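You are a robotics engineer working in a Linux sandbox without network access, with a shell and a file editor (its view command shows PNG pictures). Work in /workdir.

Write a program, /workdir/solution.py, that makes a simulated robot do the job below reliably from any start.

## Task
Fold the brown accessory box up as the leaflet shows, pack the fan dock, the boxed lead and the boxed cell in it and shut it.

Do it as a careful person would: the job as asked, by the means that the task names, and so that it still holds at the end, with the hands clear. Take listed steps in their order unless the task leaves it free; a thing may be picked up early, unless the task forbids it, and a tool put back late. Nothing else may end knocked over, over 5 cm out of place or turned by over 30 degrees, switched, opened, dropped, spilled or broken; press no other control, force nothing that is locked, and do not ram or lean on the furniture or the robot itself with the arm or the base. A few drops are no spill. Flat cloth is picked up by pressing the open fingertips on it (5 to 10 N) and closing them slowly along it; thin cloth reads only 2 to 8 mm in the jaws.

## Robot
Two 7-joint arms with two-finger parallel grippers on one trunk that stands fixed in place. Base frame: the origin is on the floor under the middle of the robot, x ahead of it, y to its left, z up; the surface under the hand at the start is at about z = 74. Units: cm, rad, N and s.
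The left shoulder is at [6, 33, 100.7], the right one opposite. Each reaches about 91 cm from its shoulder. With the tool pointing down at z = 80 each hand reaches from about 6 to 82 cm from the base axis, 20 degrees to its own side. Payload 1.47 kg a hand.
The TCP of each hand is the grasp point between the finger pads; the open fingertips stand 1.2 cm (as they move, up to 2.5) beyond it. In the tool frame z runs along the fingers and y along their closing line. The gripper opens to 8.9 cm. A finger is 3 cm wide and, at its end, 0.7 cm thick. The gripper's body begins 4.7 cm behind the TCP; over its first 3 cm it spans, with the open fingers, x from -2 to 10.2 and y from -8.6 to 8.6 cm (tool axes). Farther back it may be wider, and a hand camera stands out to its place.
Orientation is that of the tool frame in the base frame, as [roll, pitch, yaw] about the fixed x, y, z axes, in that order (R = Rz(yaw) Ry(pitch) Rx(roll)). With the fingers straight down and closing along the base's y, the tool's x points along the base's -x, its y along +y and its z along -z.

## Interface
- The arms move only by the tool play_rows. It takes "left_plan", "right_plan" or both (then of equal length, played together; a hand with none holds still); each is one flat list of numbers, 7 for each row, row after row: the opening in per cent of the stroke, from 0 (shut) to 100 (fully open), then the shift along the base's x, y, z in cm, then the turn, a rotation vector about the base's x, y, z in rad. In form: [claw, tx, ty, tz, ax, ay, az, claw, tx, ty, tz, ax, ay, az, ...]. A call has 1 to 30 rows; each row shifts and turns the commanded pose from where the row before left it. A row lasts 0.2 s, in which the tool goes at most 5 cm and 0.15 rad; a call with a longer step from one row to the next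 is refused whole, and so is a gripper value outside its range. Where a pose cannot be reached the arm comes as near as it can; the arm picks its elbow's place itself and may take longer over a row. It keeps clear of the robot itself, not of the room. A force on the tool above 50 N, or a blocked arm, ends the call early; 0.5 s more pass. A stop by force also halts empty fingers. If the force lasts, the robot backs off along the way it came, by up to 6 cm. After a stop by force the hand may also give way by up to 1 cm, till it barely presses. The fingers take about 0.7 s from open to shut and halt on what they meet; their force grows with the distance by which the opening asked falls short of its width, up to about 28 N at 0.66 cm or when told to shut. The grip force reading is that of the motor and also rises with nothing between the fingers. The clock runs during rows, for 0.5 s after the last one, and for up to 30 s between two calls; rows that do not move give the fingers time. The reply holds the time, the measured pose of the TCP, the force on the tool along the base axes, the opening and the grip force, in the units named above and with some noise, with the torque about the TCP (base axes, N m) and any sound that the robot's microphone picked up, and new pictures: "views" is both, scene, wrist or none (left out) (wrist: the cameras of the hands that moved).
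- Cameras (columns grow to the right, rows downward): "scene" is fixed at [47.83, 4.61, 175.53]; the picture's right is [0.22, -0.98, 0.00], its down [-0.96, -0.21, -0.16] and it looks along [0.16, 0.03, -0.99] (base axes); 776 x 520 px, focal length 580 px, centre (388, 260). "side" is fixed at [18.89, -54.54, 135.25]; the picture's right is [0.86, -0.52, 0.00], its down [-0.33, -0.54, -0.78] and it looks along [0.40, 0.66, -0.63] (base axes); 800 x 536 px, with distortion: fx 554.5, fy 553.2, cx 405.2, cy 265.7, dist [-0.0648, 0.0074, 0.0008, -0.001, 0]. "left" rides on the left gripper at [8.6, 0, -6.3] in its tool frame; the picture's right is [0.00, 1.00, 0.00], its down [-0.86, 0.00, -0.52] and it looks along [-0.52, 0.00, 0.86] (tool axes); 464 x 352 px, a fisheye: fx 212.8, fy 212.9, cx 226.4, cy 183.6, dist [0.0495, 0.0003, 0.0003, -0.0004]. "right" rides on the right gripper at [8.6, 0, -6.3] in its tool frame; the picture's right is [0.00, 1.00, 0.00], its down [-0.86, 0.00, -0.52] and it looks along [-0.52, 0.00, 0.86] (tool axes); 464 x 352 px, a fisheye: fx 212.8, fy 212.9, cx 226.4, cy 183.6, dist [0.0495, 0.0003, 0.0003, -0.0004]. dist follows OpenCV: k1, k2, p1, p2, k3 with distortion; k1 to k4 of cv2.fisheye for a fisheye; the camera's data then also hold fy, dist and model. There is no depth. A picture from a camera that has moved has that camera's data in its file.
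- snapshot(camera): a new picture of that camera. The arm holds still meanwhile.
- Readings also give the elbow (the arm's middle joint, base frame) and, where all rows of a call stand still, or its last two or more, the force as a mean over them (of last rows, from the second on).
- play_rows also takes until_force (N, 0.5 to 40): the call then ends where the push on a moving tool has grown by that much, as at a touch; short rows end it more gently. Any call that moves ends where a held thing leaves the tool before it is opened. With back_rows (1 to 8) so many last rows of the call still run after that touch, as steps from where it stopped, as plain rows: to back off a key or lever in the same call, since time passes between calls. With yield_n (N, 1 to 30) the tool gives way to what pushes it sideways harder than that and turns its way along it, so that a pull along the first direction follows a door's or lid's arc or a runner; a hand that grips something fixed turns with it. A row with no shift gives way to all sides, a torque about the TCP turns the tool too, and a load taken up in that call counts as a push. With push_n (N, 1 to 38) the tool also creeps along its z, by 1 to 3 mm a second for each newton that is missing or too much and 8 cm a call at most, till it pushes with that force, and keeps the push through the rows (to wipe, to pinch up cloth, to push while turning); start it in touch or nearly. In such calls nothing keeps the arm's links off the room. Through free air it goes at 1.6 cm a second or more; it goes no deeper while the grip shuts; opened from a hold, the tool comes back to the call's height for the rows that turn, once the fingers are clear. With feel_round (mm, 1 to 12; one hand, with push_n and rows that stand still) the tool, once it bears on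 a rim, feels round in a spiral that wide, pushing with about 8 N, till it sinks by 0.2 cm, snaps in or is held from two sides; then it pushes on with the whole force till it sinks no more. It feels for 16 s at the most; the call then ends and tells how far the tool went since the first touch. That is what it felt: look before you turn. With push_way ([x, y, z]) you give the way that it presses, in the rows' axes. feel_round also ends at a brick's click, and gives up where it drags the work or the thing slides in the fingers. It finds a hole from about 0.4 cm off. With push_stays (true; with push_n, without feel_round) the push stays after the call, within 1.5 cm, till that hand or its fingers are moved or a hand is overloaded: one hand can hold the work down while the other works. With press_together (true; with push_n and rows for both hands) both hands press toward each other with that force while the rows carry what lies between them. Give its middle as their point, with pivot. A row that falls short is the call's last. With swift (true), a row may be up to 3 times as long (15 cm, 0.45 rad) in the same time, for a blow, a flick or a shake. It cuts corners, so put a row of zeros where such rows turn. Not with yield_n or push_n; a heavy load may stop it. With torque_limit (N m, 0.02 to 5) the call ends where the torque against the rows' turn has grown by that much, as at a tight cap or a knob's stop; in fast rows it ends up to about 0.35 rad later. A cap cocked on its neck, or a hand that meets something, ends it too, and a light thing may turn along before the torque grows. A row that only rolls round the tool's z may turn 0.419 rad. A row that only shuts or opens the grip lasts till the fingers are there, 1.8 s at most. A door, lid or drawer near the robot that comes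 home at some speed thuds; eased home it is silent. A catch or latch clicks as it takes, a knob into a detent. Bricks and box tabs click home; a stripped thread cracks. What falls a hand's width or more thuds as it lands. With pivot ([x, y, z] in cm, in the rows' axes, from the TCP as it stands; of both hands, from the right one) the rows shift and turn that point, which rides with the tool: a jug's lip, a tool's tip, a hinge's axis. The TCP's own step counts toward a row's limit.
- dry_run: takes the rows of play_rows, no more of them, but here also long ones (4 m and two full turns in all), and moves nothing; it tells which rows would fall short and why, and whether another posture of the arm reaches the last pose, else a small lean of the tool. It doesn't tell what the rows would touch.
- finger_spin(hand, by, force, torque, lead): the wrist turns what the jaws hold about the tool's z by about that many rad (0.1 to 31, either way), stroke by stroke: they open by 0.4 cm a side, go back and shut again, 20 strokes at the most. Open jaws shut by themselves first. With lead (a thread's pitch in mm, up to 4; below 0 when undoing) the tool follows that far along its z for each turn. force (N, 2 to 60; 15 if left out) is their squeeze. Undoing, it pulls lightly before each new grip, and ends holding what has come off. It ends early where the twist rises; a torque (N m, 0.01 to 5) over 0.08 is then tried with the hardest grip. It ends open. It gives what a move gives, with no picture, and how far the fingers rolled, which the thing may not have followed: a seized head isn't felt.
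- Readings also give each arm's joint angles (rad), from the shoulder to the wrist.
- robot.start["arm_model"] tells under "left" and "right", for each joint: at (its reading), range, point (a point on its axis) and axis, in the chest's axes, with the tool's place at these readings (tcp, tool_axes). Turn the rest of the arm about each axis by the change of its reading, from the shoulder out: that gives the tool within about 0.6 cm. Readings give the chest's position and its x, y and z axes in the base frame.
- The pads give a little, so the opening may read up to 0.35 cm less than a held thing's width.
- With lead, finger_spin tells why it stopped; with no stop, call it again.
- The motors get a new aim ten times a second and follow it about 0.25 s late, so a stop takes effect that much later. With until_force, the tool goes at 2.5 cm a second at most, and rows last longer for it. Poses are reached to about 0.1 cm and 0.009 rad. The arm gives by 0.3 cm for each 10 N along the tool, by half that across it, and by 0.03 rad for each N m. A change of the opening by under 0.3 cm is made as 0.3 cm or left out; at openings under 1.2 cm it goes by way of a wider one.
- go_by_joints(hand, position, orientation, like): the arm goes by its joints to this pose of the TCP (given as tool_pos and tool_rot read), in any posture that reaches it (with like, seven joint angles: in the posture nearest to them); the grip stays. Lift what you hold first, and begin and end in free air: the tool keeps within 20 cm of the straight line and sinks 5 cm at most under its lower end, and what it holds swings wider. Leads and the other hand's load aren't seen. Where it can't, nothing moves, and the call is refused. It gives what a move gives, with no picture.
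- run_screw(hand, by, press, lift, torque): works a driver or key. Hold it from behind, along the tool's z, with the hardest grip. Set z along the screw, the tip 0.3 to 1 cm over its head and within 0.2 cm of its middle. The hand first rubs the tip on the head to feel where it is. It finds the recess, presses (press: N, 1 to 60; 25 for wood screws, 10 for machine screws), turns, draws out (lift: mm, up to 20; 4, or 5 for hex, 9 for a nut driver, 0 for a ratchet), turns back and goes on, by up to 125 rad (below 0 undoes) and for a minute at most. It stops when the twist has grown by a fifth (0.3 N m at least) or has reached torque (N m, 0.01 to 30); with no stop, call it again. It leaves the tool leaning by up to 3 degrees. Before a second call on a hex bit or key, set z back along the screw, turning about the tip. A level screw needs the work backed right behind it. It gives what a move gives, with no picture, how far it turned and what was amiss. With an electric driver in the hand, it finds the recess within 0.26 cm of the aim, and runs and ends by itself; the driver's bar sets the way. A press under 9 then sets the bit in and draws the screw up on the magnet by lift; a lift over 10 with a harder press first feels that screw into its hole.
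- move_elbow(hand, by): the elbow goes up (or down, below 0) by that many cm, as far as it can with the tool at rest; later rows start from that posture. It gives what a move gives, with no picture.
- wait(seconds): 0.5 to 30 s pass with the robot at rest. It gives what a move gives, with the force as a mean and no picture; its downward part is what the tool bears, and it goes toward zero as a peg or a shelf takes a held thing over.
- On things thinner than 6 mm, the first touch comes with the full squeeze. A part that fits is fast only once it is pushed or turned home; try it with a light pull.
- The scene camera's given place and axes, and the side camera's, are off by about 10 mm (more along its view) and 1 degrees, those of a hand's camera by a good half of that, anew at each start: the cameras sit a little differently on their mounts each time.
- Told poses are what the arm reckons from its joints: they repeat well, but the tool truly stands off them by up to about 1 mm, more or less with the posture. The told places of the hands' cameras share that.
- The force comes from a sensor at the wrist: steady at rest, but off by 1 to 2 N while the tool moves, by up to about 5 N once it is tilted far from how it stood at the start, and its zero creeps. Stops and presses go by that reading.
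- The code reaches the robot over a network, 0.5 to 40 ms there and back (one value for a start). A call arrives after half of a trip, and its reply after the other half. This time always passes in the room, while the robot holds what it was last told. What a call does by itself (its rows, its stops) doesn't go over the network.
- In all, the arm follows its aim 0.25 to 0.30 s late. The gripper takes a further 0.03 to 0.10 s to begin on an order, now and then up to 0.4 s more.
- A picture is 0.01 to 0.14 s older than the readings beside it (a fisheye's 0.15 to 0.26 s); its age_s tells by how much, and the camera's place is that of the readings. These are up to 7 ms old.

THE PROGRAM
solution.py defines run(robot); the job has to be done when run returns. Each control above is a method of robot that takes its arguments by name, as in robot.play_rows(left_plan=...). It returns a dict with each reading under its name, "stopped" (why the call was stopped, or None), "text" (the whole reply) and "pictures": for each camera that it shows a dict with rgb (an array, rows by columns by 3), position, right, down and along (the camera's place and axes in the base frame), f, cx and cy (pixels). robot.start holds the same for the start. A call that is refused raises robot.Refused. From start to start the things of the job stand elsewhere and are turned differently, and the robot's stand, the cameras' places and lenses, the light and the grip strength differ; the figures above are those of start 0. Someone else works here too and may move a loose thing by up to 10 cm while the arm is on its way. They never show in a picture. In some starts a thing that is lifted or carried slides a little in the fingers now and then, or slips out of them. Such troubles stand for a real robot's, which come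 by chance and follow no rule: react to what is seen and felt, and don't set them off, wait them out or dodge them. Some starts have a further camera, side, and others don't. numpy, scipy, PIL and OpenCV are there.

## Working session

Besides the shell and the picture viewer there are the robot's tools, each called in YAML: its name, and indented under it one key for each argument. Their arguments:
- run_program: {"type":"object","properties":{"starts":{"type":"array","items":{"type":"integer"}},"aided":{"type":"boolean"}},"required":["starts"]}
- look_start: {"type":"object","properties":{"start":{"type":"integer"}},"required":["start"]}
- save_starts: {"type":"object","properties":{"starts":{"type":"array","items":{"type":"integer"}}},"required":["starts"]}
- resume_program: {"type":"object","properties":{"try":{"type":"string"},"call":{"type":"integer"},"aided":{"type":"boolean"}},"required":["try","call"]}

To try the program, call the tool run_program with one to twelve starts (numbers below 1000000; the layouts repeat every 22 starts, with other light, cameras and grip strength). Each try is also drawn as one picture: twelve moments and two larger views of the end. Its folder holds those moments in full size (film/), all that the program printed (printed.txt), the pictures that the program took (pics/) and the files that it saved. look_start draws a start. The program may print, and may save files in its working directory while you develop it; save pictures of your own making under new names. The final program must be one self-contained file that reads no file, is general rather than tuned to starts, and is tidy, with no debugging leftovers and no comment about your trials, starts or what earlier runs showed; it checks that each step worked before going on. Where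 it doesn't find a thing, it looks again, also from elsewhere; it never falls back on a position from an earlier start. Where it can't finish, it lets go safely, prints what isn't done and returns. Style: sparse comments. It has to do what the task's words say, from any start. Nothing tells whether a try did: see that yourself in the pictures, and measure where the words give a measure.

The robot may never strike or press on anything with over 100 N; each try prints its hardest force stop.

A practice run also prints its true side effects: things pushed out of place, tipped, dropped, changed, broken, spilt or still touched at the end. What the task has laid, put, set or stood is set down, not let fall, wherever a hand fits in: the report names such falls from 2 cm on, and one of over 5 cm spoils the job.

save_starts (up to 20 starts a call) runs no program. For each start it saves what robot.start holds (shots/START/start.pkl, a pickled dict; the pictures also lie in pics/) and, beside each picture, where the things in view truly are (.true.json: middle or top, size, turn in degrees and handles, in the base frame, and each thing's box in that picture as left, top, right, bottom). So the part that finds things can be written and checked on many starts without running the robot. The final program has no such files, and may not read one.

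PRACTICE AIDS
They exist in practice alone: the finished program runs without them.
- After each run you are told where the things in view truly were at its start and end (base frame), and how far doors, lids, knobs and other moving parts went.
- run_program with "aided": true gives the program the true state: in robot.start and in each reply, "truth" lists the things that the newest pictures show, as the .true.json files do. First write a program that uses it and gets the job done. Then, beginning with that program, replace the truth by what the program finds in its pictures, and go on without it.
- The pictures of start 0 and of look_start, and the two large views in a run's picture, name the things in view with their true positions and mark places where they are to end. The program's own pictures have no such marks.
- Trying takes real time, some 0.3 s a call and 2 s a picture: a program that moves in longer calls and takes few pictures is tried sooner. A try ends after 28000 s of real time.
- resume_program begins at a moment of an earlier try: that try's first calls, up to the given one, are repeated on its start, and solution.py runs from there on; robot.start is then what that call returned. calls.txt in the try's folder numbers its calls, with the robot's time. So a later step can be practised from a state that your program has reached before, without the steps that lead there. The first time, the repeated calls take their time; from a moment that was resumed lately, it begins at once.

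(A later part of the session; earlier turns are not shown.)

View /workdir/tmp/m0.png

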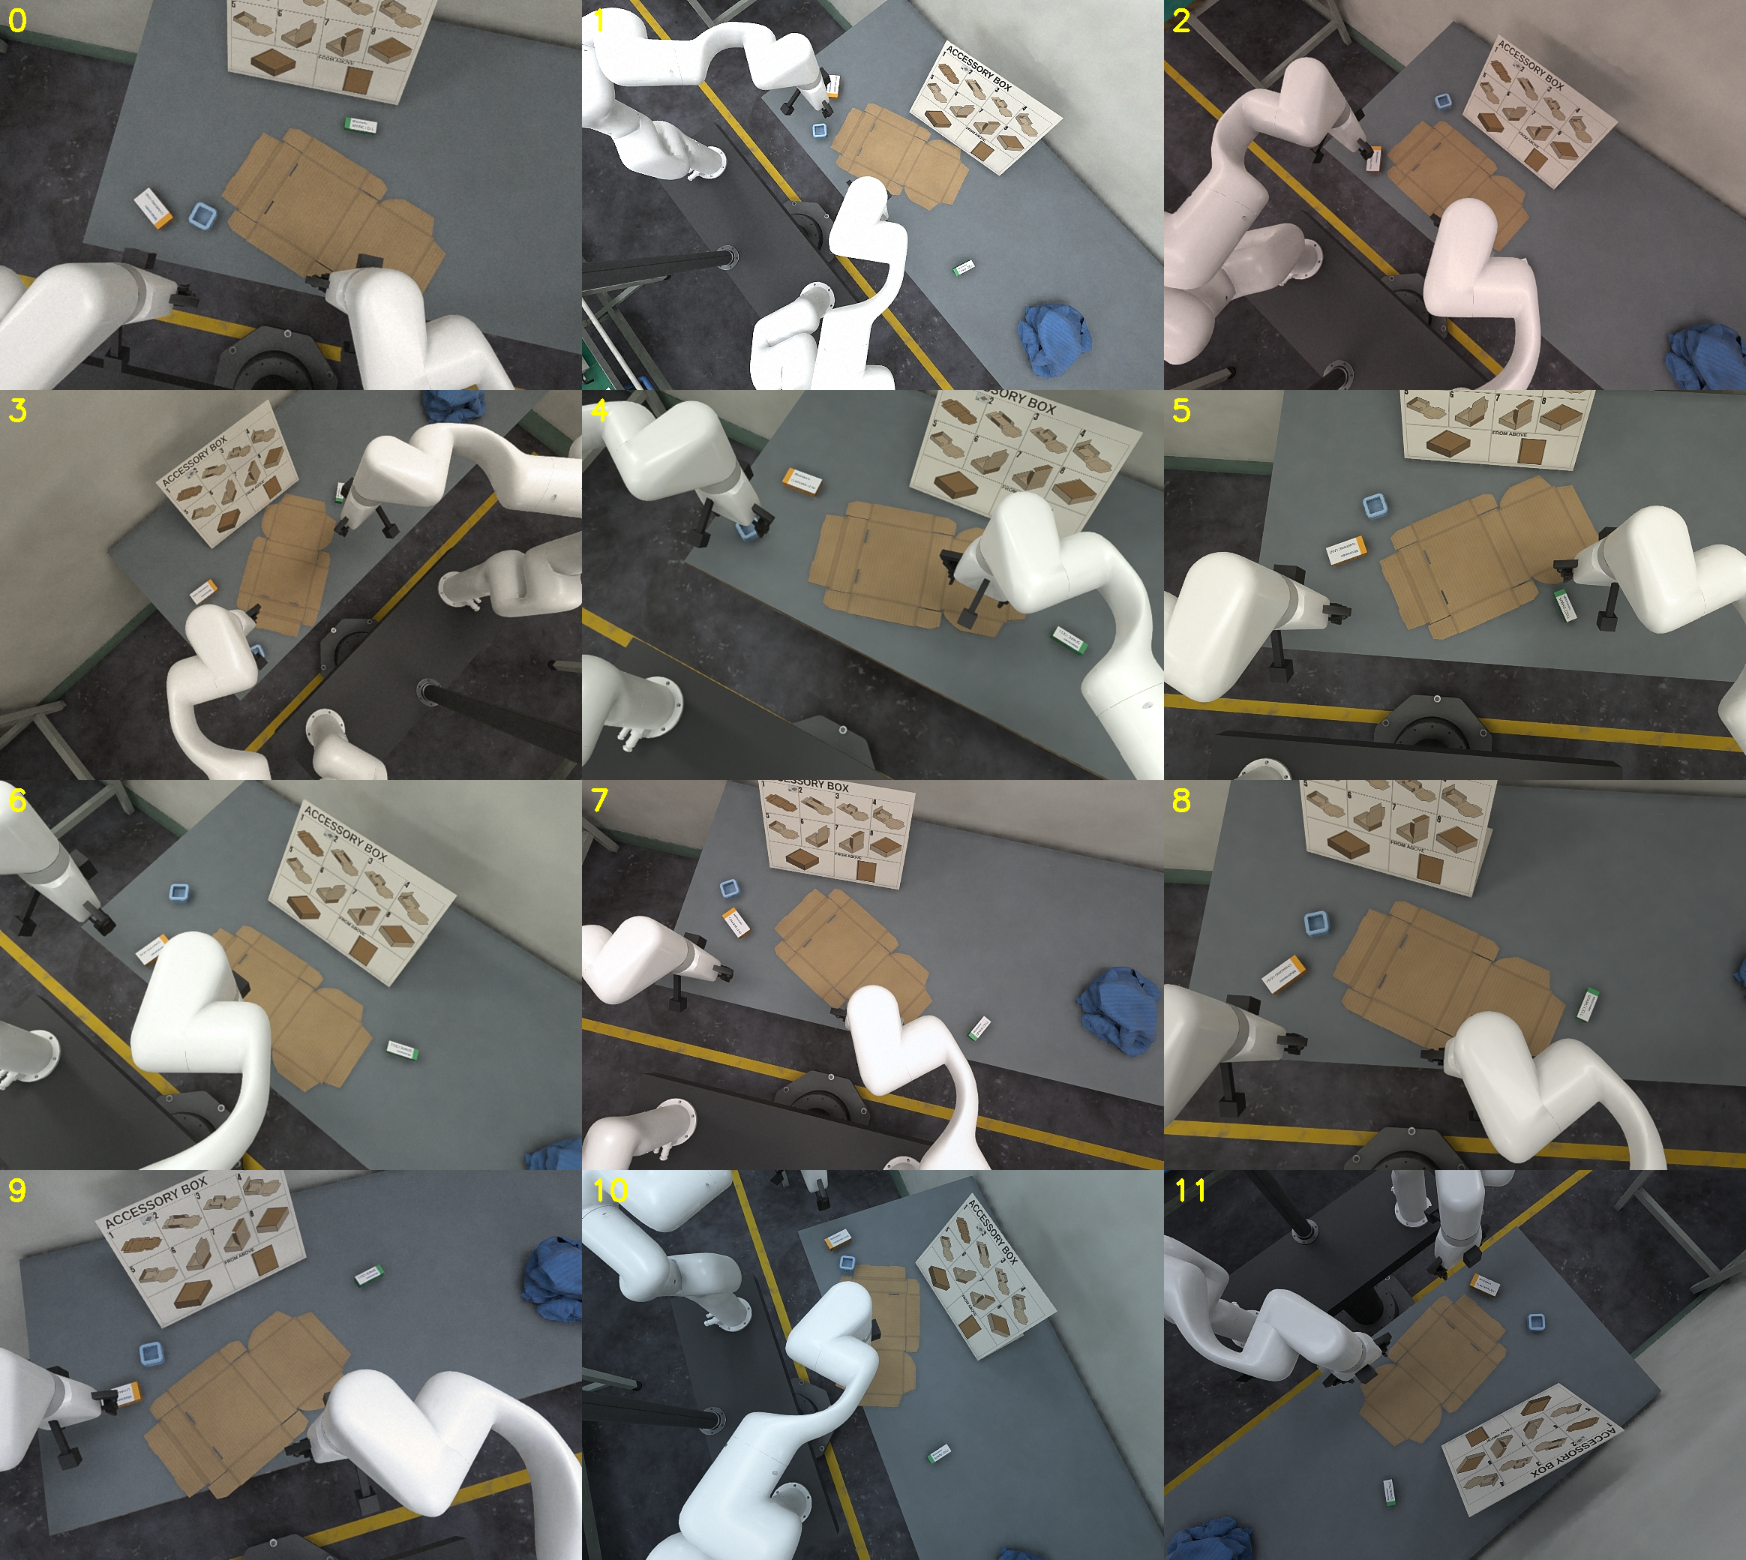

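View /workdir/tmp/m1.png

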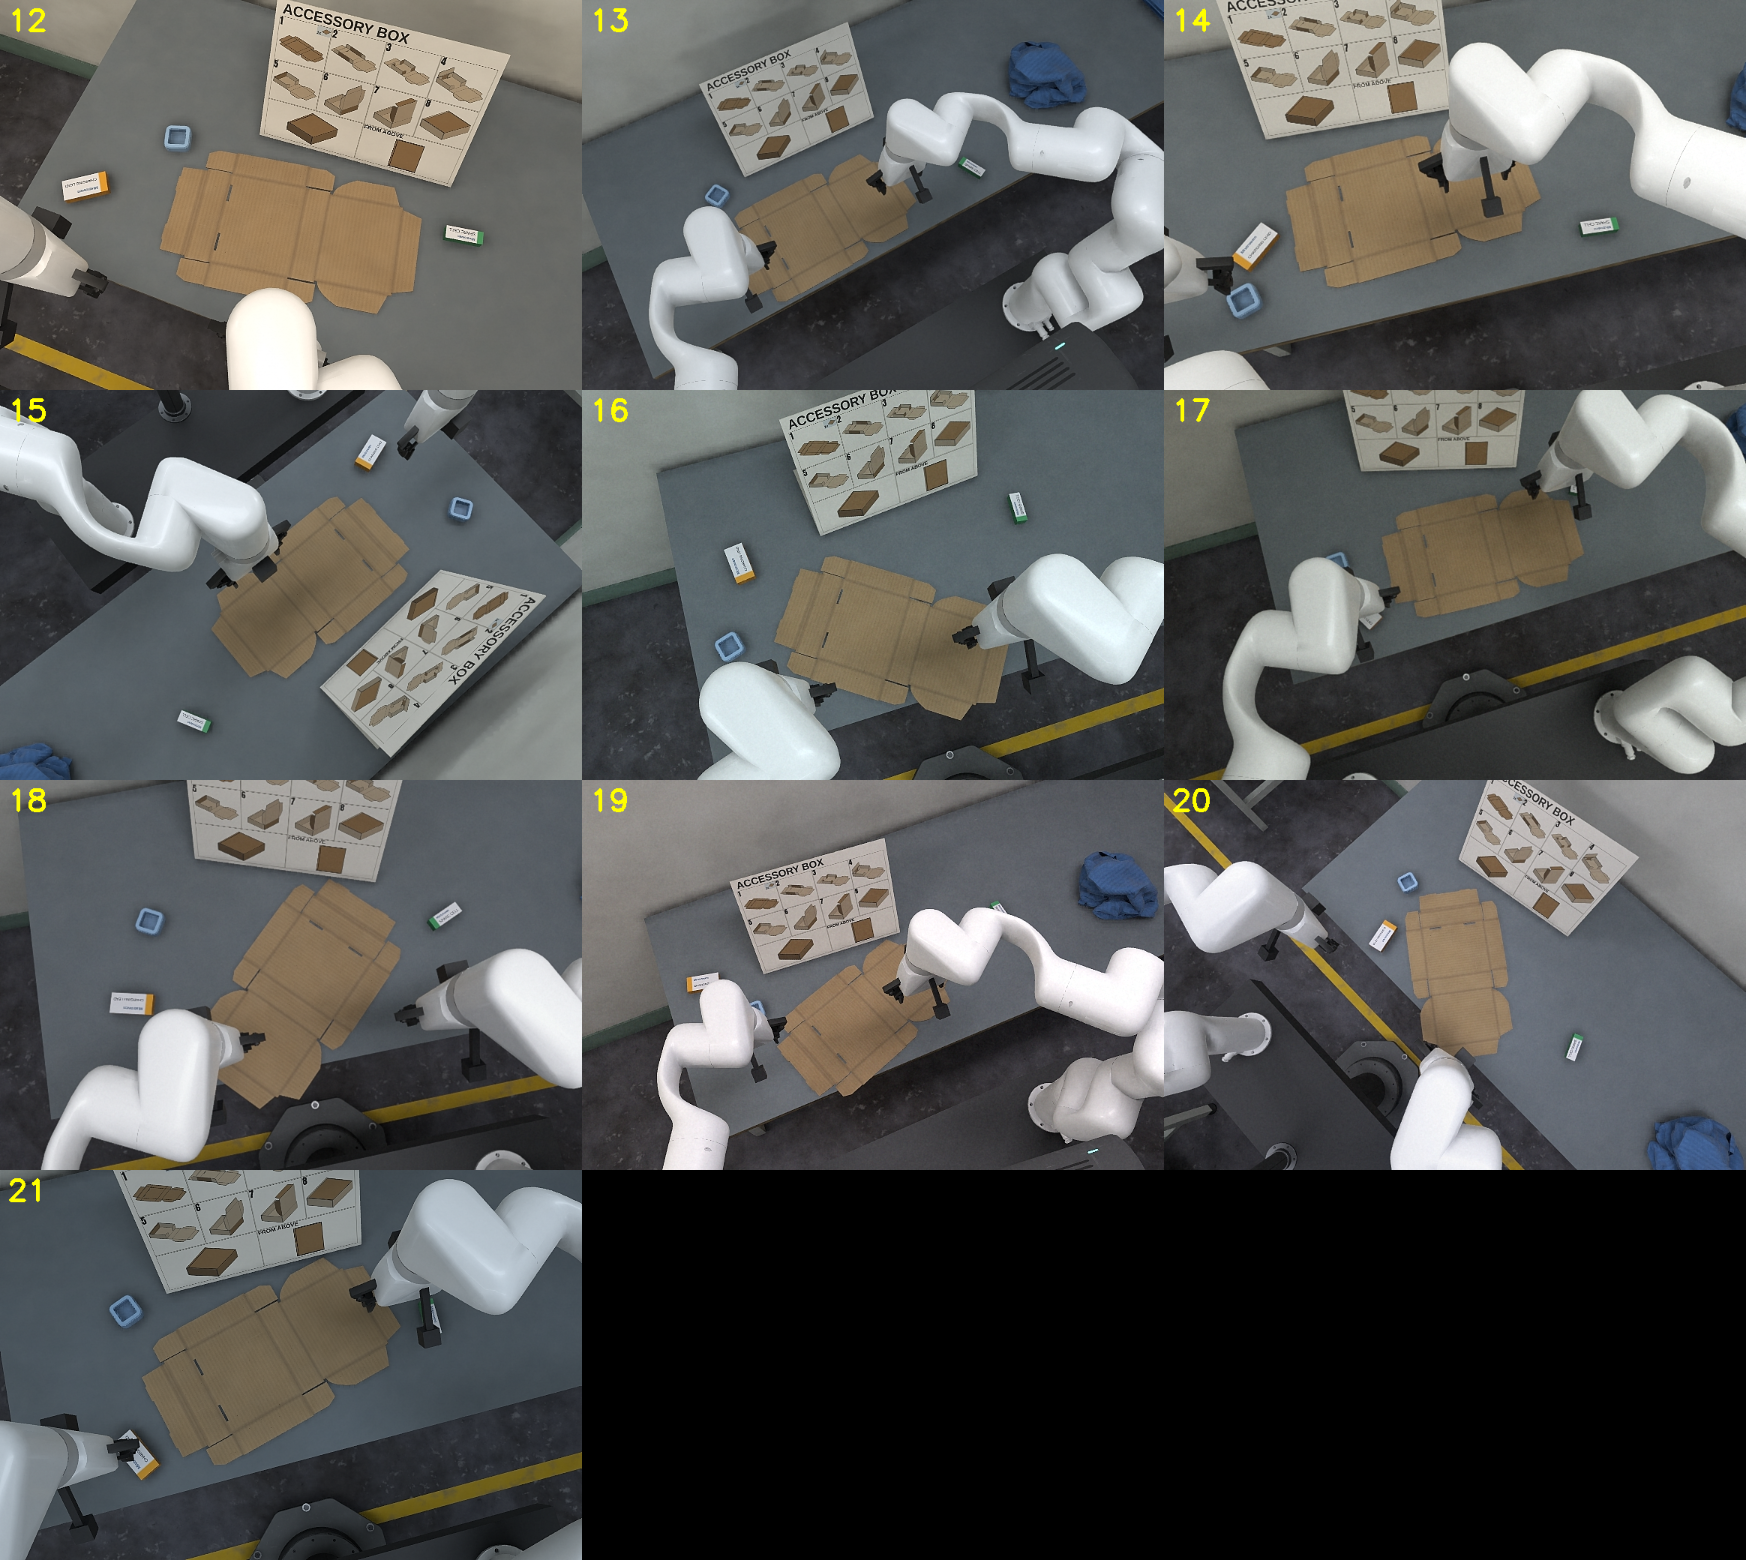

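```bash
cd /workdir; python3 -c "
import pickle,json,cv2,numpy as np
s=pickle.load(open('shots/12/start.pkl','rb'))
im=s['pictures']['scene']['rgb'][:,:,::-1]
cv2.imwrite('tmp/a.png',cv2.resize(im[0:260,330:700],None,fx=4,fy=4,interpolation=cv2.INTER_CUBIC))
cv2.imwrite('tmp/b.png',cv2.resize(im[190:430,200:580],None,fx=4,fy=4,interpolation=cv2.INTER_CUBIC))
"; python3 - <<'E'
import json,glob
names=set()
for f in glob.glob('/workdir/shots/*/pics/*.true.json'):
    for t in json.load(open(f))['things']: names.add(t['name'])
print(sorted(names))
T={}
for f in glob.glob('/workdir/shots/13/pics/*.true.json'):
    for t in json.load(open(f))['things']: T[t['name']]=t
for t in T.values(): print(t)
E
```

```text
['boxed cell', 'boxed lead', 'brown accessory box', 'brown accessory box back wall', 'brown accessory box front wall', 'brown accessory box inner wall', 'brown accessory box inside', 'brown accessory box left back ear', 'brown accessory box left front ear', 'brown accessory box left lid wing', 'brown accessory box left side', 'brown accessory box lid', 'brown accessory box lid flap', 'brown accessory box right back ear', 'brown accessory box right front ear', 'brown accessory box right lid wing', 'brown accessory box right side', 'brown accessory box wall top', 'fan dock']
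{'name': 'brown accessory box', 'centre': [52.4, 8.8, 74.1], 'size': [19.3, 16.3, 0.3], 'yaw': -179.0, 'tilt': 0, 'foot_top_z': [74.0, 74.3], 'box': [102, 134, 189, 218]}
{'name': 'fan dock', 'centre': [73.7, 24.1, 75.0], 'size': [5.4, 5.4, 2.0], 'yaw': -61.0, 'tilt': 0, 'foot_top_z': [74.0, 76.0], 'box': [207, 242, 232, 263]}
{'name': 'brown accessory box inside', 'top': [52.4, 8.6, 74.3], 'size': [16.6, 12.6], 'yaw': -179.0}
{'name': 'boxed lead', 'centre': [55.5, 40.8, 74.9], 'size': [9.0, 4.4, 1.9], 'yaw': 156.0, 'tilt': 0, 'foot_top_z': [74.0, 75.9], 'box': [277, 174, 318, 218]}
{'name': 'boxed cell', 'centre': [46.1, -42.6, 75.0], 'size': [7.4, 2.6, 2.1], 'yaw': -155.0, 'tilt': 0, 'foot_top_z': [74.0, 76.1], 'box': [-20, 147, 2, 177]}
{'name': 'brown accessory box right lid wing', 'centre': [41.6, -12.4, 74.1], 'handles': [[40.2, -13.6, 74.1]], 'moves': 'turns', 'axis': [-0.01, 1.0, 0.0], 'pivot': [43.5, -12.1, 74.1], 'now': 0.0, 'shut_open': [90.0, 0.0], 'box': [36, 125, 83, 149]}
{'name': 'brown accessory box lid', 'centre': [52.7, -12.0, 74.1], 'moves': 'turns', 'axis': [-1.0, -0.01, 0.0], 'pivot': [52.6, -4.3, 74.1], 'now': 0.0, 'shut_open': [90.0, 0.0], 'box': [36, 141, 107, 214]}
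{'name': 'brown accessory box lid flap', 'centre': [52.9, -21.6, 74.1], 'handles': [[52.9, -22.9, 74.1]], 'moves': 'turns', 'axis': [-1.0, -0.01, 0.0], 'pivot': [52.8, -19.6, 74.1], 'now': 0.0, 'shut_open': [90.0, 0.0], 'box': [28, 148, 61, 209]}
{'name': 'brown accessory box right back ear', 'centre': [40.5, -2.0, 74.1], 'handles': [[40.9, -4.1, 74.1]], 'moves': 'turns', 'axis': [-1.0, -0.01, 0.0], 'pivot': [40.3, 0.8, 74.1], 'now': 0.0, 'shut_open': [90.0, 0.0], 'box': [76, 116, 105, 141]}
{'name': 'brown accessory box back wall', 'centre': [52.6, -1.9, 74.1], 'moves': 'turns', 'axis': [-1.0, -0.01, 0.0], 'pivot': [52.5, 0.6, 74.1], 'now': -0.0, 'shut_open': [90.0, 0.0], 'box': [82, 138, 125, 216]}
{'name': 'brown accessory box right front ear', 'centre': [40.1, 19.3, 74.1], 'handles': [[40.5, 21.6, 74.1]], 'moves': 'turns', 'axis': [1.0, 0.01, 0.0], 'pivot': [40.1, 16.4, 74.1], 'now': -0.0, 'shut_open': [90.0, 0.0], 'box': [175, 108, 211, 133]}
{'name': 'brown accessory box left lid wing', 'centre': [63.8, -12.1, 74.1], 'handles': [[65.2, -13.2, 74.1]], 'moves': 'turns', 'axis': [0.01, -1.0, 0.0], 'pivot': [61.9, -11.8, 74.1], 'now': 0.0, 'shut_open': [90.0, 0.0], 'box': [64, 210, 106, 226]}
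{'name': 'brown accessory box inner wall', 'centre': [52.2, 24.9, 74.1], 'handles': [[52.1, 26.5, 74.1]], 'moves': 'turns', 'axis': [1.0, 0.01, 0.0], 'pivot': [52.2, 22.5, 74.1], 'now': -0.0, 'shut_open': [90.0, 0.0], 'box': [209, 136, 237, 216]}
{'name': 'brown accessory box wall top', 'centre': [52.2, 22.2, 74.1], 'moves': 'turns', 'axis': [1.0, 0.01, 0.0], 'pivot': [52.2, 21.8, 74.1], 'now': -0.0, 'shut_open': [90.0, 0.0], 'box': [206, 136, 213, 216]}
{'name': 'brown accessory box front wall', 'centre': [52.3, 19.4, 74.1], 'moves': 'turns', 'axis': [1.0, 0.01, 0.0], 'pivot': [52.3, 16.9, 74.1], 'now': -0.0, 'shut_open': [90.0, 0.0], 'box': [179, 134, 211, 218]}
{'name': 'brown accessory box right side', 'centre': [40.3, 8.6, 74.1], 'moves': 'turns', 'axis': [-0.01, 1.0, 0.0], 'pivot': [42.8, 8.6, 74.1], 'now': 0.0, 'shut_open': [90.0, 0.0], 'box': [96, 109, 179, 140]}
```

View /workdir/tmp/a.png

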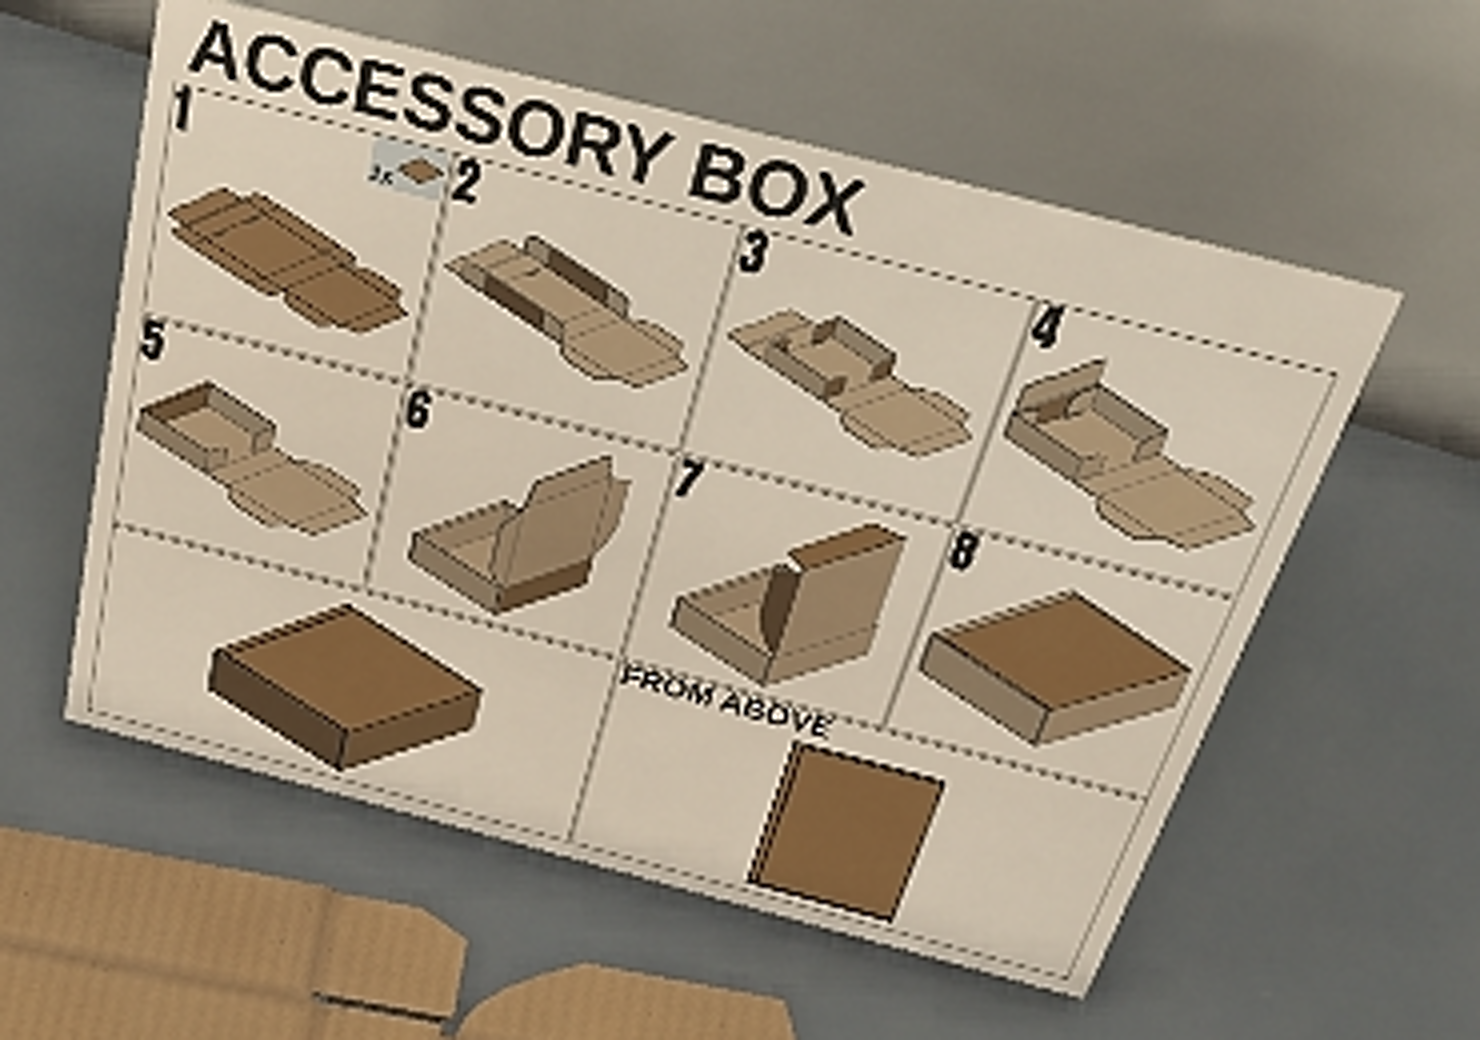

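View /workdir/tmp/b.png

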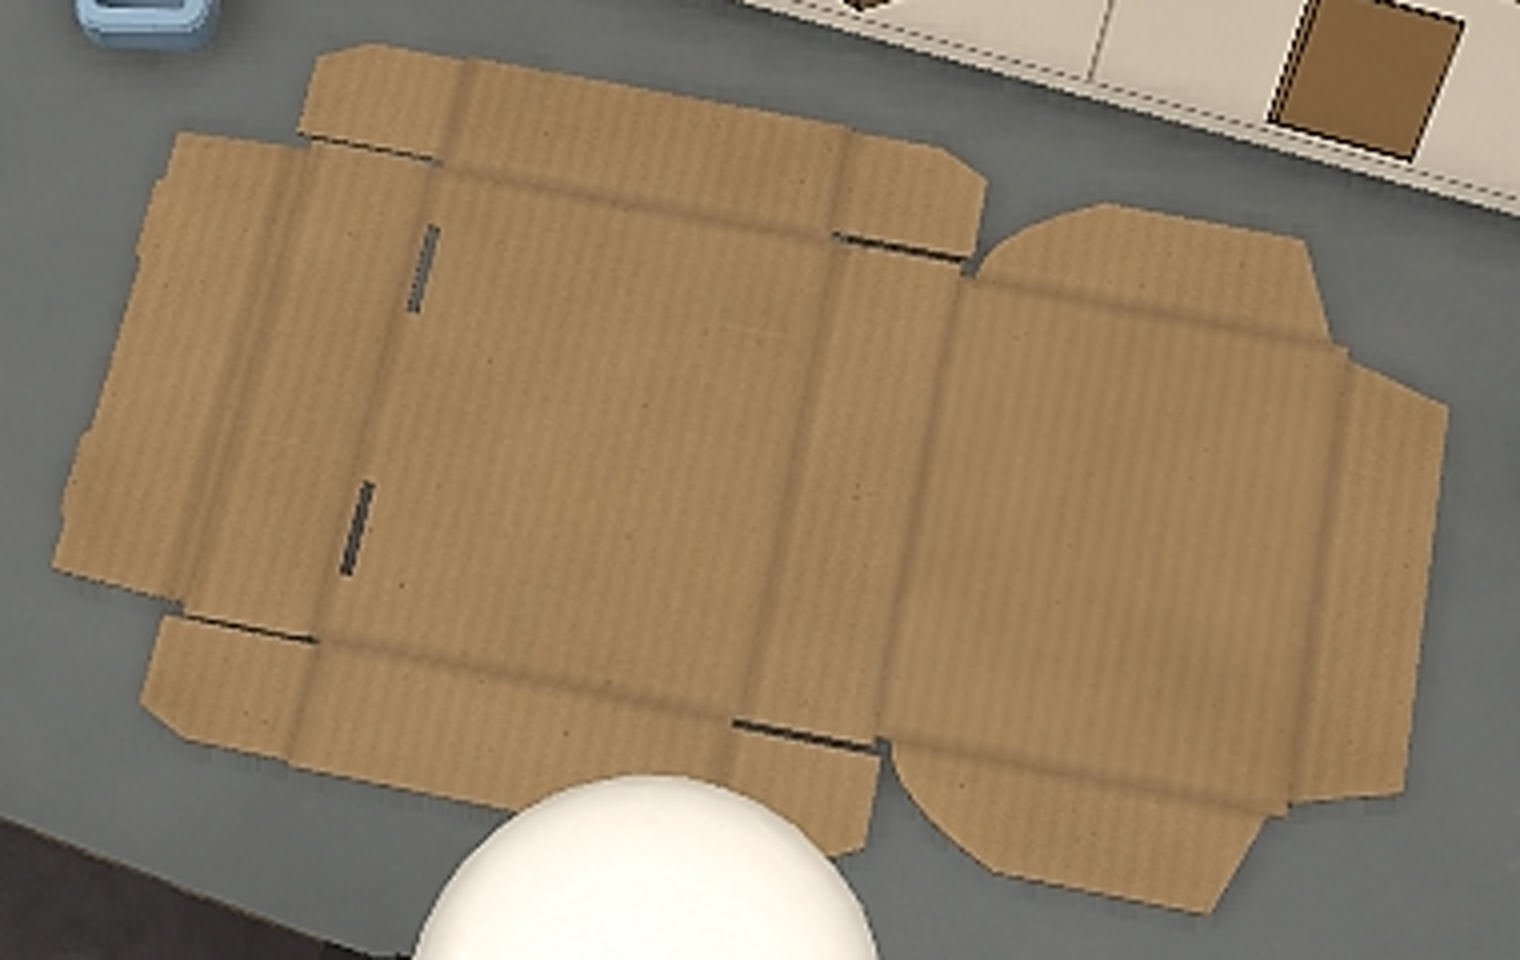

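```bash
cd /workdir; mkdir -p dev; cat > dev/lib0.py <<'E'
import numpy as np, time
from scipy.spatial.transform import Rotation as Rot
np.set_printoptions(precision=2, suppress=True, linewidth=200)
A = np.array
def rv(v): return Rot.from_rotvec(v).as_matrix()
def Rz(a): return rv([0,0,np.radians(a)])
def logR(R): return Rot.from_matrix(R).as_rotvec()
DOWN = np.diag([-1.,1,-1])
H = ('left','right')
class Bot:
    def __init__(s, robot):
        s.r = robot; s.last = robot.start; s.T = {}
        s.p = {}; s.R = {}; s.g = {}
        for h in H:
            s.sync(h); s.g[h] = min(100, s.last[h+'_grip_width']/8.87*100)
        s.note(robot.start)
    def note(s, rep):
        for t in rep.get('truth') or []:
            if isinstance(t, dict): s.T[t['name'].replace('brown accessory box','').strip() or 'box'] = dict(t, t=rep.get('t'))
    def pos(s,h): return A(s.last[h+'_tool_pos'],float)
    def rot(s,h): return Rot.from_euler('xyz', s.last[h+'_tool_rot']).as_matrix()
    def F(s,h): return A(s.last[h+'_contact_force'],float)
    def sync(s,h): s.p[h]=s.pos(h); s.R[h]=s.rot(h)
    def interp(s,h,ways,step,turn):
        p,R,g = s.p[h],s.R[h],s.g[h]; out=[]
        for w in ways:
            q = p if w[0] is None else A(w[0],float); Q = R if len(w)<2 or w[1] is None else w[1]; k = g if len(w)<3 or w[2] is None else w[2]
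            d = logR(Q@R.T); n = max(1,int(np.ceil(max(np.linalg.norm(q-p)/step, np.linalg.norm(d)/turn)-1e-6)))
            for i in range(1,n+1): out.append((p+(q-p)*i/n, rv(d*i/n)@R, k))
            p,R,g=q,Q,k
        return out
    def go(s, left=None, right=None, step=4.0, turn=0.14, **kw):
        seq = {h:s.interp(h,w,step,turn) for h,w in (('left',left),('right',right)) if w}
        n = max(map(len,seq.values()))
        for h in seq: seq[h] += [seq[h][-1]]*(n-len(seq[h]))
        for i in range(0,n,30):
            plans={}
            for h in seq:
                rows=[]
                for p,R,g in seq[h][i:i+30]:
                    rows += [float(g),*map(float,p-s.p[h]),*map(float,logR(R@s.R[h].T))]
                    s.p[h],s.R[h],s.g[h]=p,R,g
                plans[h+'_plan']=rows
            s.last = s.r.play_rows(**plans, **kw); s.note(s.last)
            if s.last['stopped']:
                print('STOP', s.last['stopped'])
                for h in seq: s.sync(h)
                return False
        return True
    def show(s,tag='',hands=H):
        print(tag,'t',s.last['t'],*[f"| {h[0]} p{s.pos(h)} e{s.pos(h)-s.p[h]} F{s.F(h)} w{s.last[h+'_grip_width']}" for h in hands])
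    def snap(s,*cams):
        for c in cams:
            r=s.r.snapshot(camera=c); s.note(r)
        return r
    def angles(s,tag=''):
        t=max(v['t'] or 0 for v in s.T.values())
        print(tag,'box',s.T['box']['centre'],s.T['box']['yaw'],s.T['box']['tilt'],{k:v['now'] for k,v in s.T.items() if 'now' in v and abs(v['now'])>0.5})
E
cat > dev/e1.py <<'E'
def run(robot):
    b=Bot(robot); print(type(robot.start.get('truth')), list(robot.start))
    t0=time.time()
    # right hand as the subject, left camera looks at it
    b.go(right=[([50,-5,92],DOWN,100)], left=[([50,20,100],DOWN,0)])
    b.show('a'); print(b.last['text'])
    Rl = rv([-1.2,0,0])@Rz(90)@DOWN
    b.go(left=[([50,14,92],Rz(90)@DOWN,100)])
    b.go(left=[([50,10,92],Rl,100)]); b.show('b'); print(b.last['text'])
    b.snap('left','side','right')
    b.go(right=[(None,Rz(90)@DOWN,100)]); b.snap('left')
    b.go(right=[(None,None,0)]); b.snap('left','side','right'); b.show('c')
    b.go(right=[(None,DOWN,0)]); b.snap('left'); b.show('d')
    print(time.time()-t0)
E
cat dev/lib0.py dev/e1.py > solution.py
```

```text
(no output)
```

run_program:
  starts: [13]
  aided: true

```text
start 13: the program ran to its end; ended at 14 s after 14 calls; force stops 0; side effects: none; picture: runs/003_start13/film.png
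truly, at the start (base frame, cm): brown accessory box middle [52.4, 8.8, 74.1], turned -179.0 degrees; fan dock middle [73.7, 24.1, 75.0], turned -61.0 degrees; brown accessory box inside top [52.4, 8.6, 74.3], turned -179.0 degrees; boxed lead middle [55.5, 40.8, 74.9], turned 156.0 degrees; boxed cell middle [46.1, -42.6, 75.0], turned -155.0 degrees; brown accessory box right lid wing middle [41.6, -12.4, 74.1], turned to 0.0 degrees (shut 90.0, open 0.0); brown accessory box lid middle [52.7, -12.0, 74.1], turned to 0.0 degrees (shut 90.0, open 0.0); brown accessory box lid flap middle [52.9, -21.6, 74.1], turned to 0.0 degrees (shut 90.0, open 0.0); brown accessory box right back ear middle [40.5, -2.0, 74.1], turned to 0.0 degrees (shut 90.0, open 0.0); brown accessory box back wall middle [52.6, -1.9, 74.1], turned to -0.0 degrees (shut 90.0, open 0.0); brown accessory box right front ear middle [40.1, 19.3, 74.1], turned to -0.0 degrees (shut 90.0, open 0.0); brown accessory box left lid wing middle [63.8, -12.1, 74.1], turned to 0.0 degrees (shut 90.0, open 0.0); brown accessory box inner wall middle [52.2, 24.9, 74.1], turned to -0.0 degrees (shut 90.0, open 0.0); brown accessory box wall top middle [52.2, 22.2, 74.1], turned to -0.0 degrees (shut 90.0, open 0.0); brown accessory box front wall middle [52.3, 19.4, 74.1], turned to -0.0 degrees (shut 90.0, open 0.0); brown accessory box right side middle [40.3, 8.6, 74.1], turned to 0.0 degrees (shut 90.0, open 0.0)
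truly, at the end (base frame, cm): brown accessory box middle [52.4, 8.8, 74.1], turned -179.0 degrees; fan dock middle [73.7, 24.1, 75.0], turned -61.0 degrees; brown accessory box inside top [52.4, 8.6, 74.3], turned -179.0 degrees; boxed lead middle [55.5, 40.8, 74.9], turned 156.0 degrees; boxed cell middle [46.1, -42.6, 75.0], turned -155.0 degrees; brown accessory box back wall middle [52.6, -1.9, 74.1], turned to -0.0 degrees (shut 90.0, open 0.0); brown accessory box lid middle [52.7, -12.0, 74.1], turned to 0.0 degrees (shut 90.0, open 0.0); brown accessory box front wall middle [52.3, 19.4, 74.1], turned to -0.0 degrees (shut 90.0, open 0.0); brown accessory box right side middle [40.3, 8.6, 74.1], turned to 0.0 degrees (shut 90.0, open 0.0); brown accessory box right back ear middle [40.5, -2.0, 74.1], turned to 0.0 degrees (shut 90.0, open 0.0); brown accessory box right lid wing middle [41.6, -12.4, 74.1], turned to 0.0 degrees (shut 90.0, open 0.0); brown accessory box wall top middle [52.2, 22.2, 74.1], turned to -0.0 degrees (shut 90.0, open 0.0); brown accessory box right front ear middle [40.1, 19.3, 74.1], turned to -0.0 degrees (shut 90.0, open 0.0); brown accessory box left side middle [64.5, 8.9, 74.1], turned to 0.0 degrees (shut 90.0, open 0.0); brown accessory box inner wall middle [52.2, 24.9, 74.1], turned to -0.0 degrees (shut 90.0, open 0.0); brown accessory box left back ear middle [64.7, -1.6, 74.1], turned to 0.0 degrees (shut 90.0, open 0.0)
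truly, parts that move: brown accessory box right lid wing turns from 90 (shut) to 0 (open) degrees: 0 at the start, 0 to 0 on the way, 0 at the end; brown accessory box lid turns from 90 (shut) to 0 (open) degrees: 0 at the start, 0 to 0 on the way, 0 at the end; brown accessory box lid flap turns from 90 (shut) to 0 (open) degrees: 0 at the start, 0 to 0 on the way, 0 at the end; brown accessory box right back ear turns from 90 (shut) to 0 (open) degrees: 0 at the start, 0 to 0 on the way, 0 at the end; brown accessory box back wall turns from 90 (shut) to 0 (open) degrees: -0 at the start, -0 to -0 on the way, -0 at the end; brown accessory box right front ear turns from 90 (shut) to 0 (open) degrees: -0 at the start, -0 to -0 on the way, -0 at the end; brown accessory box left lid wing turns from 90 (shut) to 0 (open) degrees: 0 at the start, 0 to 0 on the way, 0 at the end; brown accessory box inner wall turns from 90 (shut) to 0 (open) degrees: -0 at the start, -0 to -0 on the way, -0 at the end
finger_force', 'left_joint angles', 'left_elbow', 'right_tool_pos', 'right_tool_rot', 'right_contact_force', 'right_torque', 'right_grip_width', 'right_finger_force', 'right_joint angles', 'right_elbow', 'chest position', 'chest axes', 'truth', 'pictures', 'arm_model']
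a t 1.4 | l p[ 50.05  19.99 100.04] e[ 0.05 -0.01  0.04] F[0.5 0.  0.5] w0.0 | r p[50.08 -5.06 92.04] e[ 0.08 -0.06  0.04] F[ 0.2  0.  -0.1] w8.88
t: 1.4
left_tool_pos: [50.05, 19.99, 100.04]
left_tool_rot: [-3.142, -0.002, -3.141]
left_contact_force: [0.5, 0.0, 0.5]
left_torque: [-0.02, 0.06, 0.01]
left_grip_width: 0.0
left_finger_force: 21.9
left_joint angles: [0.651, -0.056, -0.354, 2.004, -0.021, 1.192, -2.838]
left_elbow: [9.7, 32.5, 130.21]
right_tool_pos: [50.08, -5.06, 92.04]
right_tool_rot: [-3.138, 0.002, 3.14]
right_contact_force: [0.2, 0.0, -0.1]
right_torque: [0.0, 0.02, 0.01]
right_grip_width: 8.88
right_finger_force: 0.1
right_joint angles: [1.424, 0.351, -0.955, 1.899, 0.323, 1.058, -2.803]
right_elbow: [12.1, -20.8, 127.21]
left joints allow a turn about the tool's z of: [0.175, -5.76]
right joints allow a turn about the tool's z of: [6.283, -0.349]
chest position: [0.03, 0.02, 100.71]
chest axes: [[1.0, 0.0, -0.0001], [0.0, 1.0, -0.0001], [0.0001, 0.0001, 1.0]]
b t 6.7 | l p[50.03 10.03 91.99] e[ 0.03  0.03 -0.01] F[ 1.  -2.  -0.5] w8.88 | r p[49.98 -4.98 92.03] e[-0.02  0.02  0.03] F[-0.1 -0.1  0. ] w8.88
t: 6.7
left_tool_pos: [50.03, 10.03, 91.99]
left_tool_rot: [-3.134, -1.201, -1.574]
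left_contact_force: [1.0, -2.0, -0.5]
left_torque: [0.02, 0.06, -0.11]
left_grip_width: 8.88
left_finger_force: 0.2
left_joint angles: [0.36, 0.234, -0.325, 2.243, 1.415, 1.314, -2.436]
left_elbow: [17.5, 30.5, 128.09]
right_tool_pos: [49.98, -4.98, 92.03]
right_tool_rot: [3.141, 0.002, 3.141]
right_contact_force: [-0.1, -0.1, 0.0]
right_torque: [0.01, -0.01, 0.01]
right_grip_width: 8.88
right_finger_force: 0.1
right_joint angles: [1.426, 0.346, -0.953, 1.906, 0.323, 1.052, -2.801]
right_elbow: [12.09, -20.89, 127.19]
left joints allow a turn about the tool's z of: [0.524, -5.411]
chest position: [0.02, 0.01, 100.71]
chest axes: [[1.0, 0.0, 0.0], [0.0, 1.0, 0.0], [0.0, 0.0, 1.0]]
c t 11.2 | l p[50.01 10.04 91.96] e[ 0.01  0.04 -0.04] F[ 0.6 -1.4 -0.5] w8.88 | r p[50.06 -5.01 92.05] e[ 0.06 -0.01  0.05] F[ 0.2  0.  -0.2] w0.0
d t 14.1 | l p[50.01 10.04 91.96] e[ 0.01  0.04 -0.04] F[ 0.7 -1.4 -0.5] w8.88 | r p[50.05 -5.04 92.01] e[ 0.05 -0.04  0.01] F[ 0.4  0.  -0.1] w0.0
10.141676425933838
```

```bash
cd /workdir; ls runs/003_start13 runs/003_start13/*/; cat runs/003_start13/calls.txt | cut -c1-200; cat > dev/mont.py <<'E'
import sys,cv2,numpy as np
# usage: mont.py out cols scale files...  (file[:x0,y0,x1,y1])
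out,cols,sc=sys.argv[1],int(sys.argv[2]),float(sys.argv[3])
ims=[]
for f in sys.argv[4:]:
    c=None
    if ':' in f: f,c=f.split(':'); c=list(map(int,c.split(',')))
    im=cv2.imread(f)
    if c: im=im[c[1]:c[3],c[0]:c[2]]
    im=cv2.resize(im,None,fx=sc,fy=sc,interpolation=cv2.INTER_CUBIC if sc>1 else cv2.INTER_AREA)
    cv2.putText(im,f.split('/')[-1][:-4],(4,16),0,0.5,(0,255,255),1)
    ims.append(im)
h=max(i.shape[0] for i in ims); w=max(i.shape[1] for i in ims)
ims=[cv2.copyMakeBorder(i,0,h-i.shape[0],0,w-i.shape[1],0) for i in ims]
while len(ims)%cols: ims.append(ims[0]*0)
cv2.imwrite(out,np.vstack([np.hstack(ims[i:i+cols]) for i in range(0,len(ims),cols)]))
E
python3 dev/mont.py tmp/a.png 2 1.6 $(ls runs/003_start13/pics/*left.png | tail -4)
```

```text
runs/003_start13:
calls.txt
film
film.png
pics
printed.txt
solution.py

runs/003_start13/film/:
00_0s.png
01_0s.png
02_7s.png
03_7s.png
04_7s.png
05_7s.png
06_14s.png
07_14s.png
08_14s.png
09_14s.png
10_14s.png
11_14s.png

runs/003_start13/pics/:
000_left.json
000_left.png
000_right.json
000_right.png
000_scene.json
000_scene.png
000_side.json
000_side.png
005_left.json
005_left.png
006_side.json
006_side.png
007_right.json
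007_right.png
009_left.json
009_left.png
011_left.json
011_left.png
012_side.json
012_side.png
013_right.json
013_right.png
016_left.json
016_left.png
1 1.4 s play_rows
2 4.3 s play_rows
3 6.7 s play_rows
4 6.7 s snapshot
5 6.7 s snapshot
6 6.8 s snapshot
7 9.8 s play_rows
8 9.8 s snapshot
9 11.2 s play_rows
10 11.2 s snapshot
11 11.2 s snapshot
12 11.2 s snapshot
13 14.1 s play_rows
14 14.1 s snapshot
```

View /workdir/tmp/a.png

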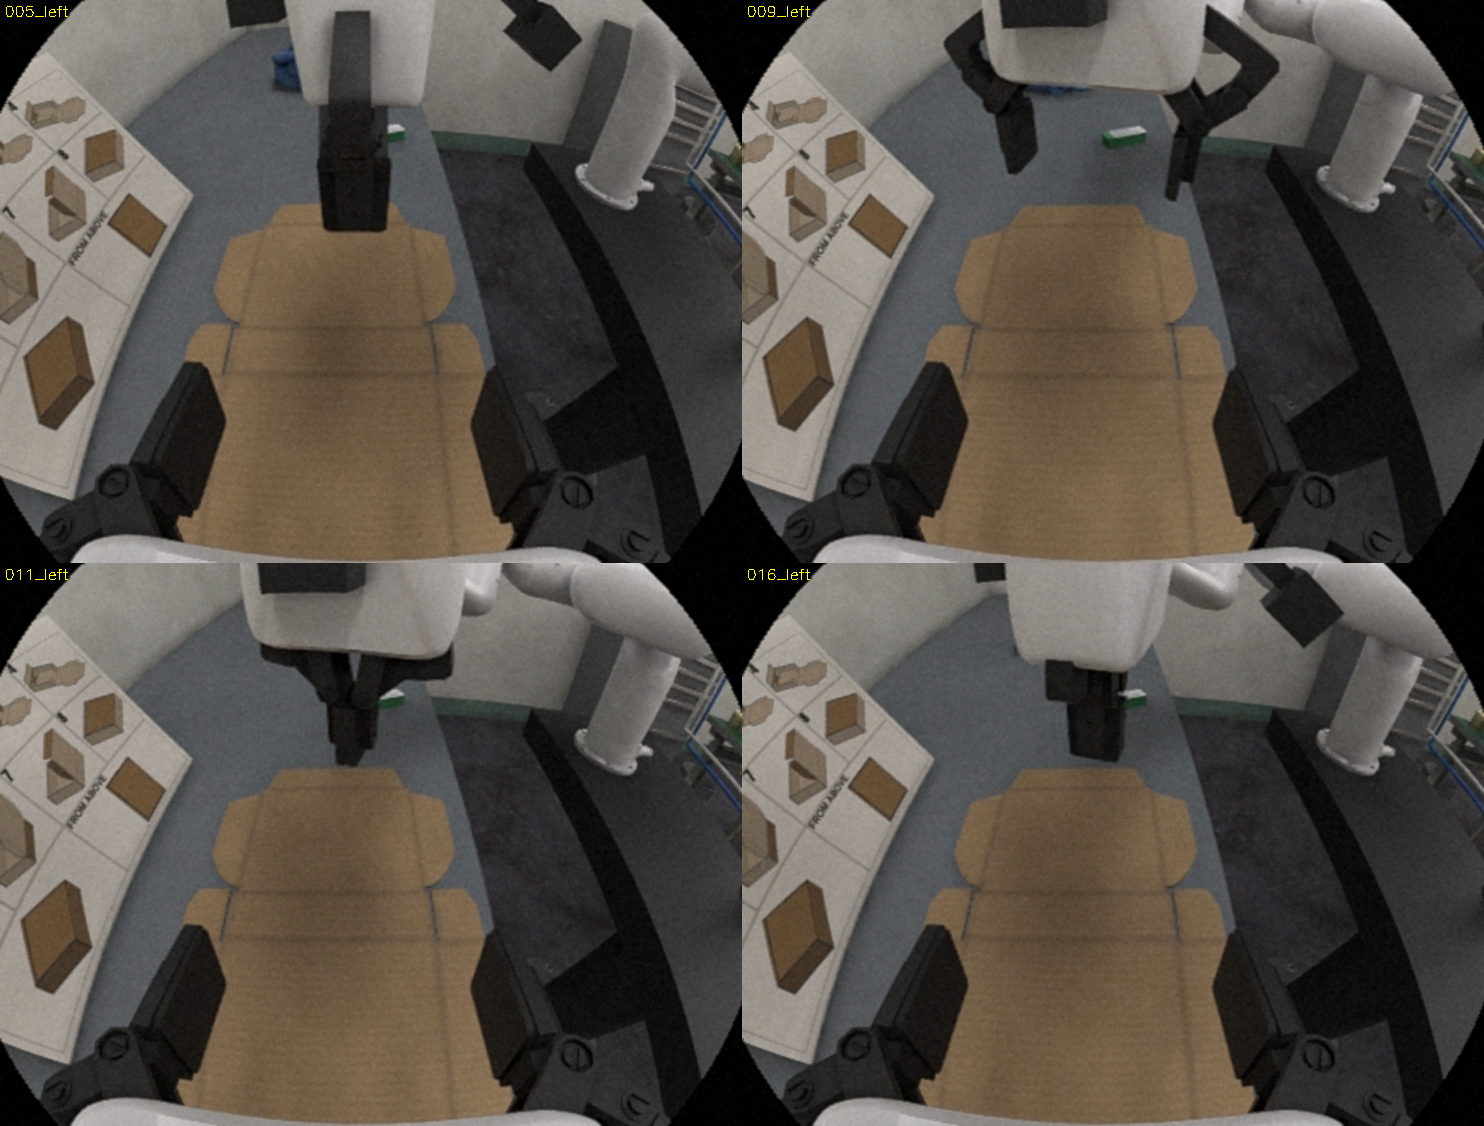

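```bash
cd /workdir; cat >> dev/lib0.py <<'E'
def tip(w): return 5.5*np.sqrt(1-((w/2-0.89)/5.5)**2)-2.99
def pct(w): return min(100,max(0,w/8.87*100))
def yawway(p0,p1,a0,a1,g=None,n=6):
    return [(A(p0)+(A(p1)-A(p0))*i/n, Rz(a0+(a1-a0)*i/n)@DOWN, g) for i in range(1,n+1)]
E
cat > dev/e2.py <<'E'
def run(robot):
    b=Bot(robot)
    b.go(left=yawway(b.p['left'],[56,16,90],0,270,0), right=yawway(b.p['right'],[42,-2,90],0,-270,100))
    b.show('a'); print(b.last['left_joint angles'],b.last['right_joint angles'])
    b.go(left=[([56,14,78],)])
    b.go(left=[([56,14,75.5],)],step=0.2,until_force=8); b.show('hold')
    RR=rv([0,-np.radians(10),0])@Rz(90)@DOWN   # lean toward -x
    s=np.sign(-RR[0,1]); off=A([0,s*4.435,tip(8.87)])
    def at(x,z,R=RR): return (A([x,3.5,z])-R@off,R,100)
    b.go(right=[at(37,76)]); b.show('b')
    b.go(right=[at(37,73.5)],step=0.1,until_force=3); b.show('table')
    t=b.pos('right')+b.rot('right')@off; print('tip',t)
    z0=t[2]+0.06
    b.go(right=[at(37,z0)]); b.show('up')
    b.go(right=[at(38.6,z0)],step=0.08,until_force=3); b.show('edge')
    t=b.pos('right')+b.rot('right')@off; print('tip',t)
    b.snap('right','side'); b.angles()
    xe=t[0]; xh=42.8; L=xh-xe
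    for a in (3,6,10,15,25,40):
        x=xh-L*np.cos(np.radians(a))+0.02; z=z0+L*np.sin(np.radians(a))
        b.go(right=[at(x,z)],step=0.2); b.show(str(a)); b.snap('right'); b.angles()
    b.snap('side')
E
cat dev/lib0.py dev/e2.py > solution.py
```

```text
(no output)
```

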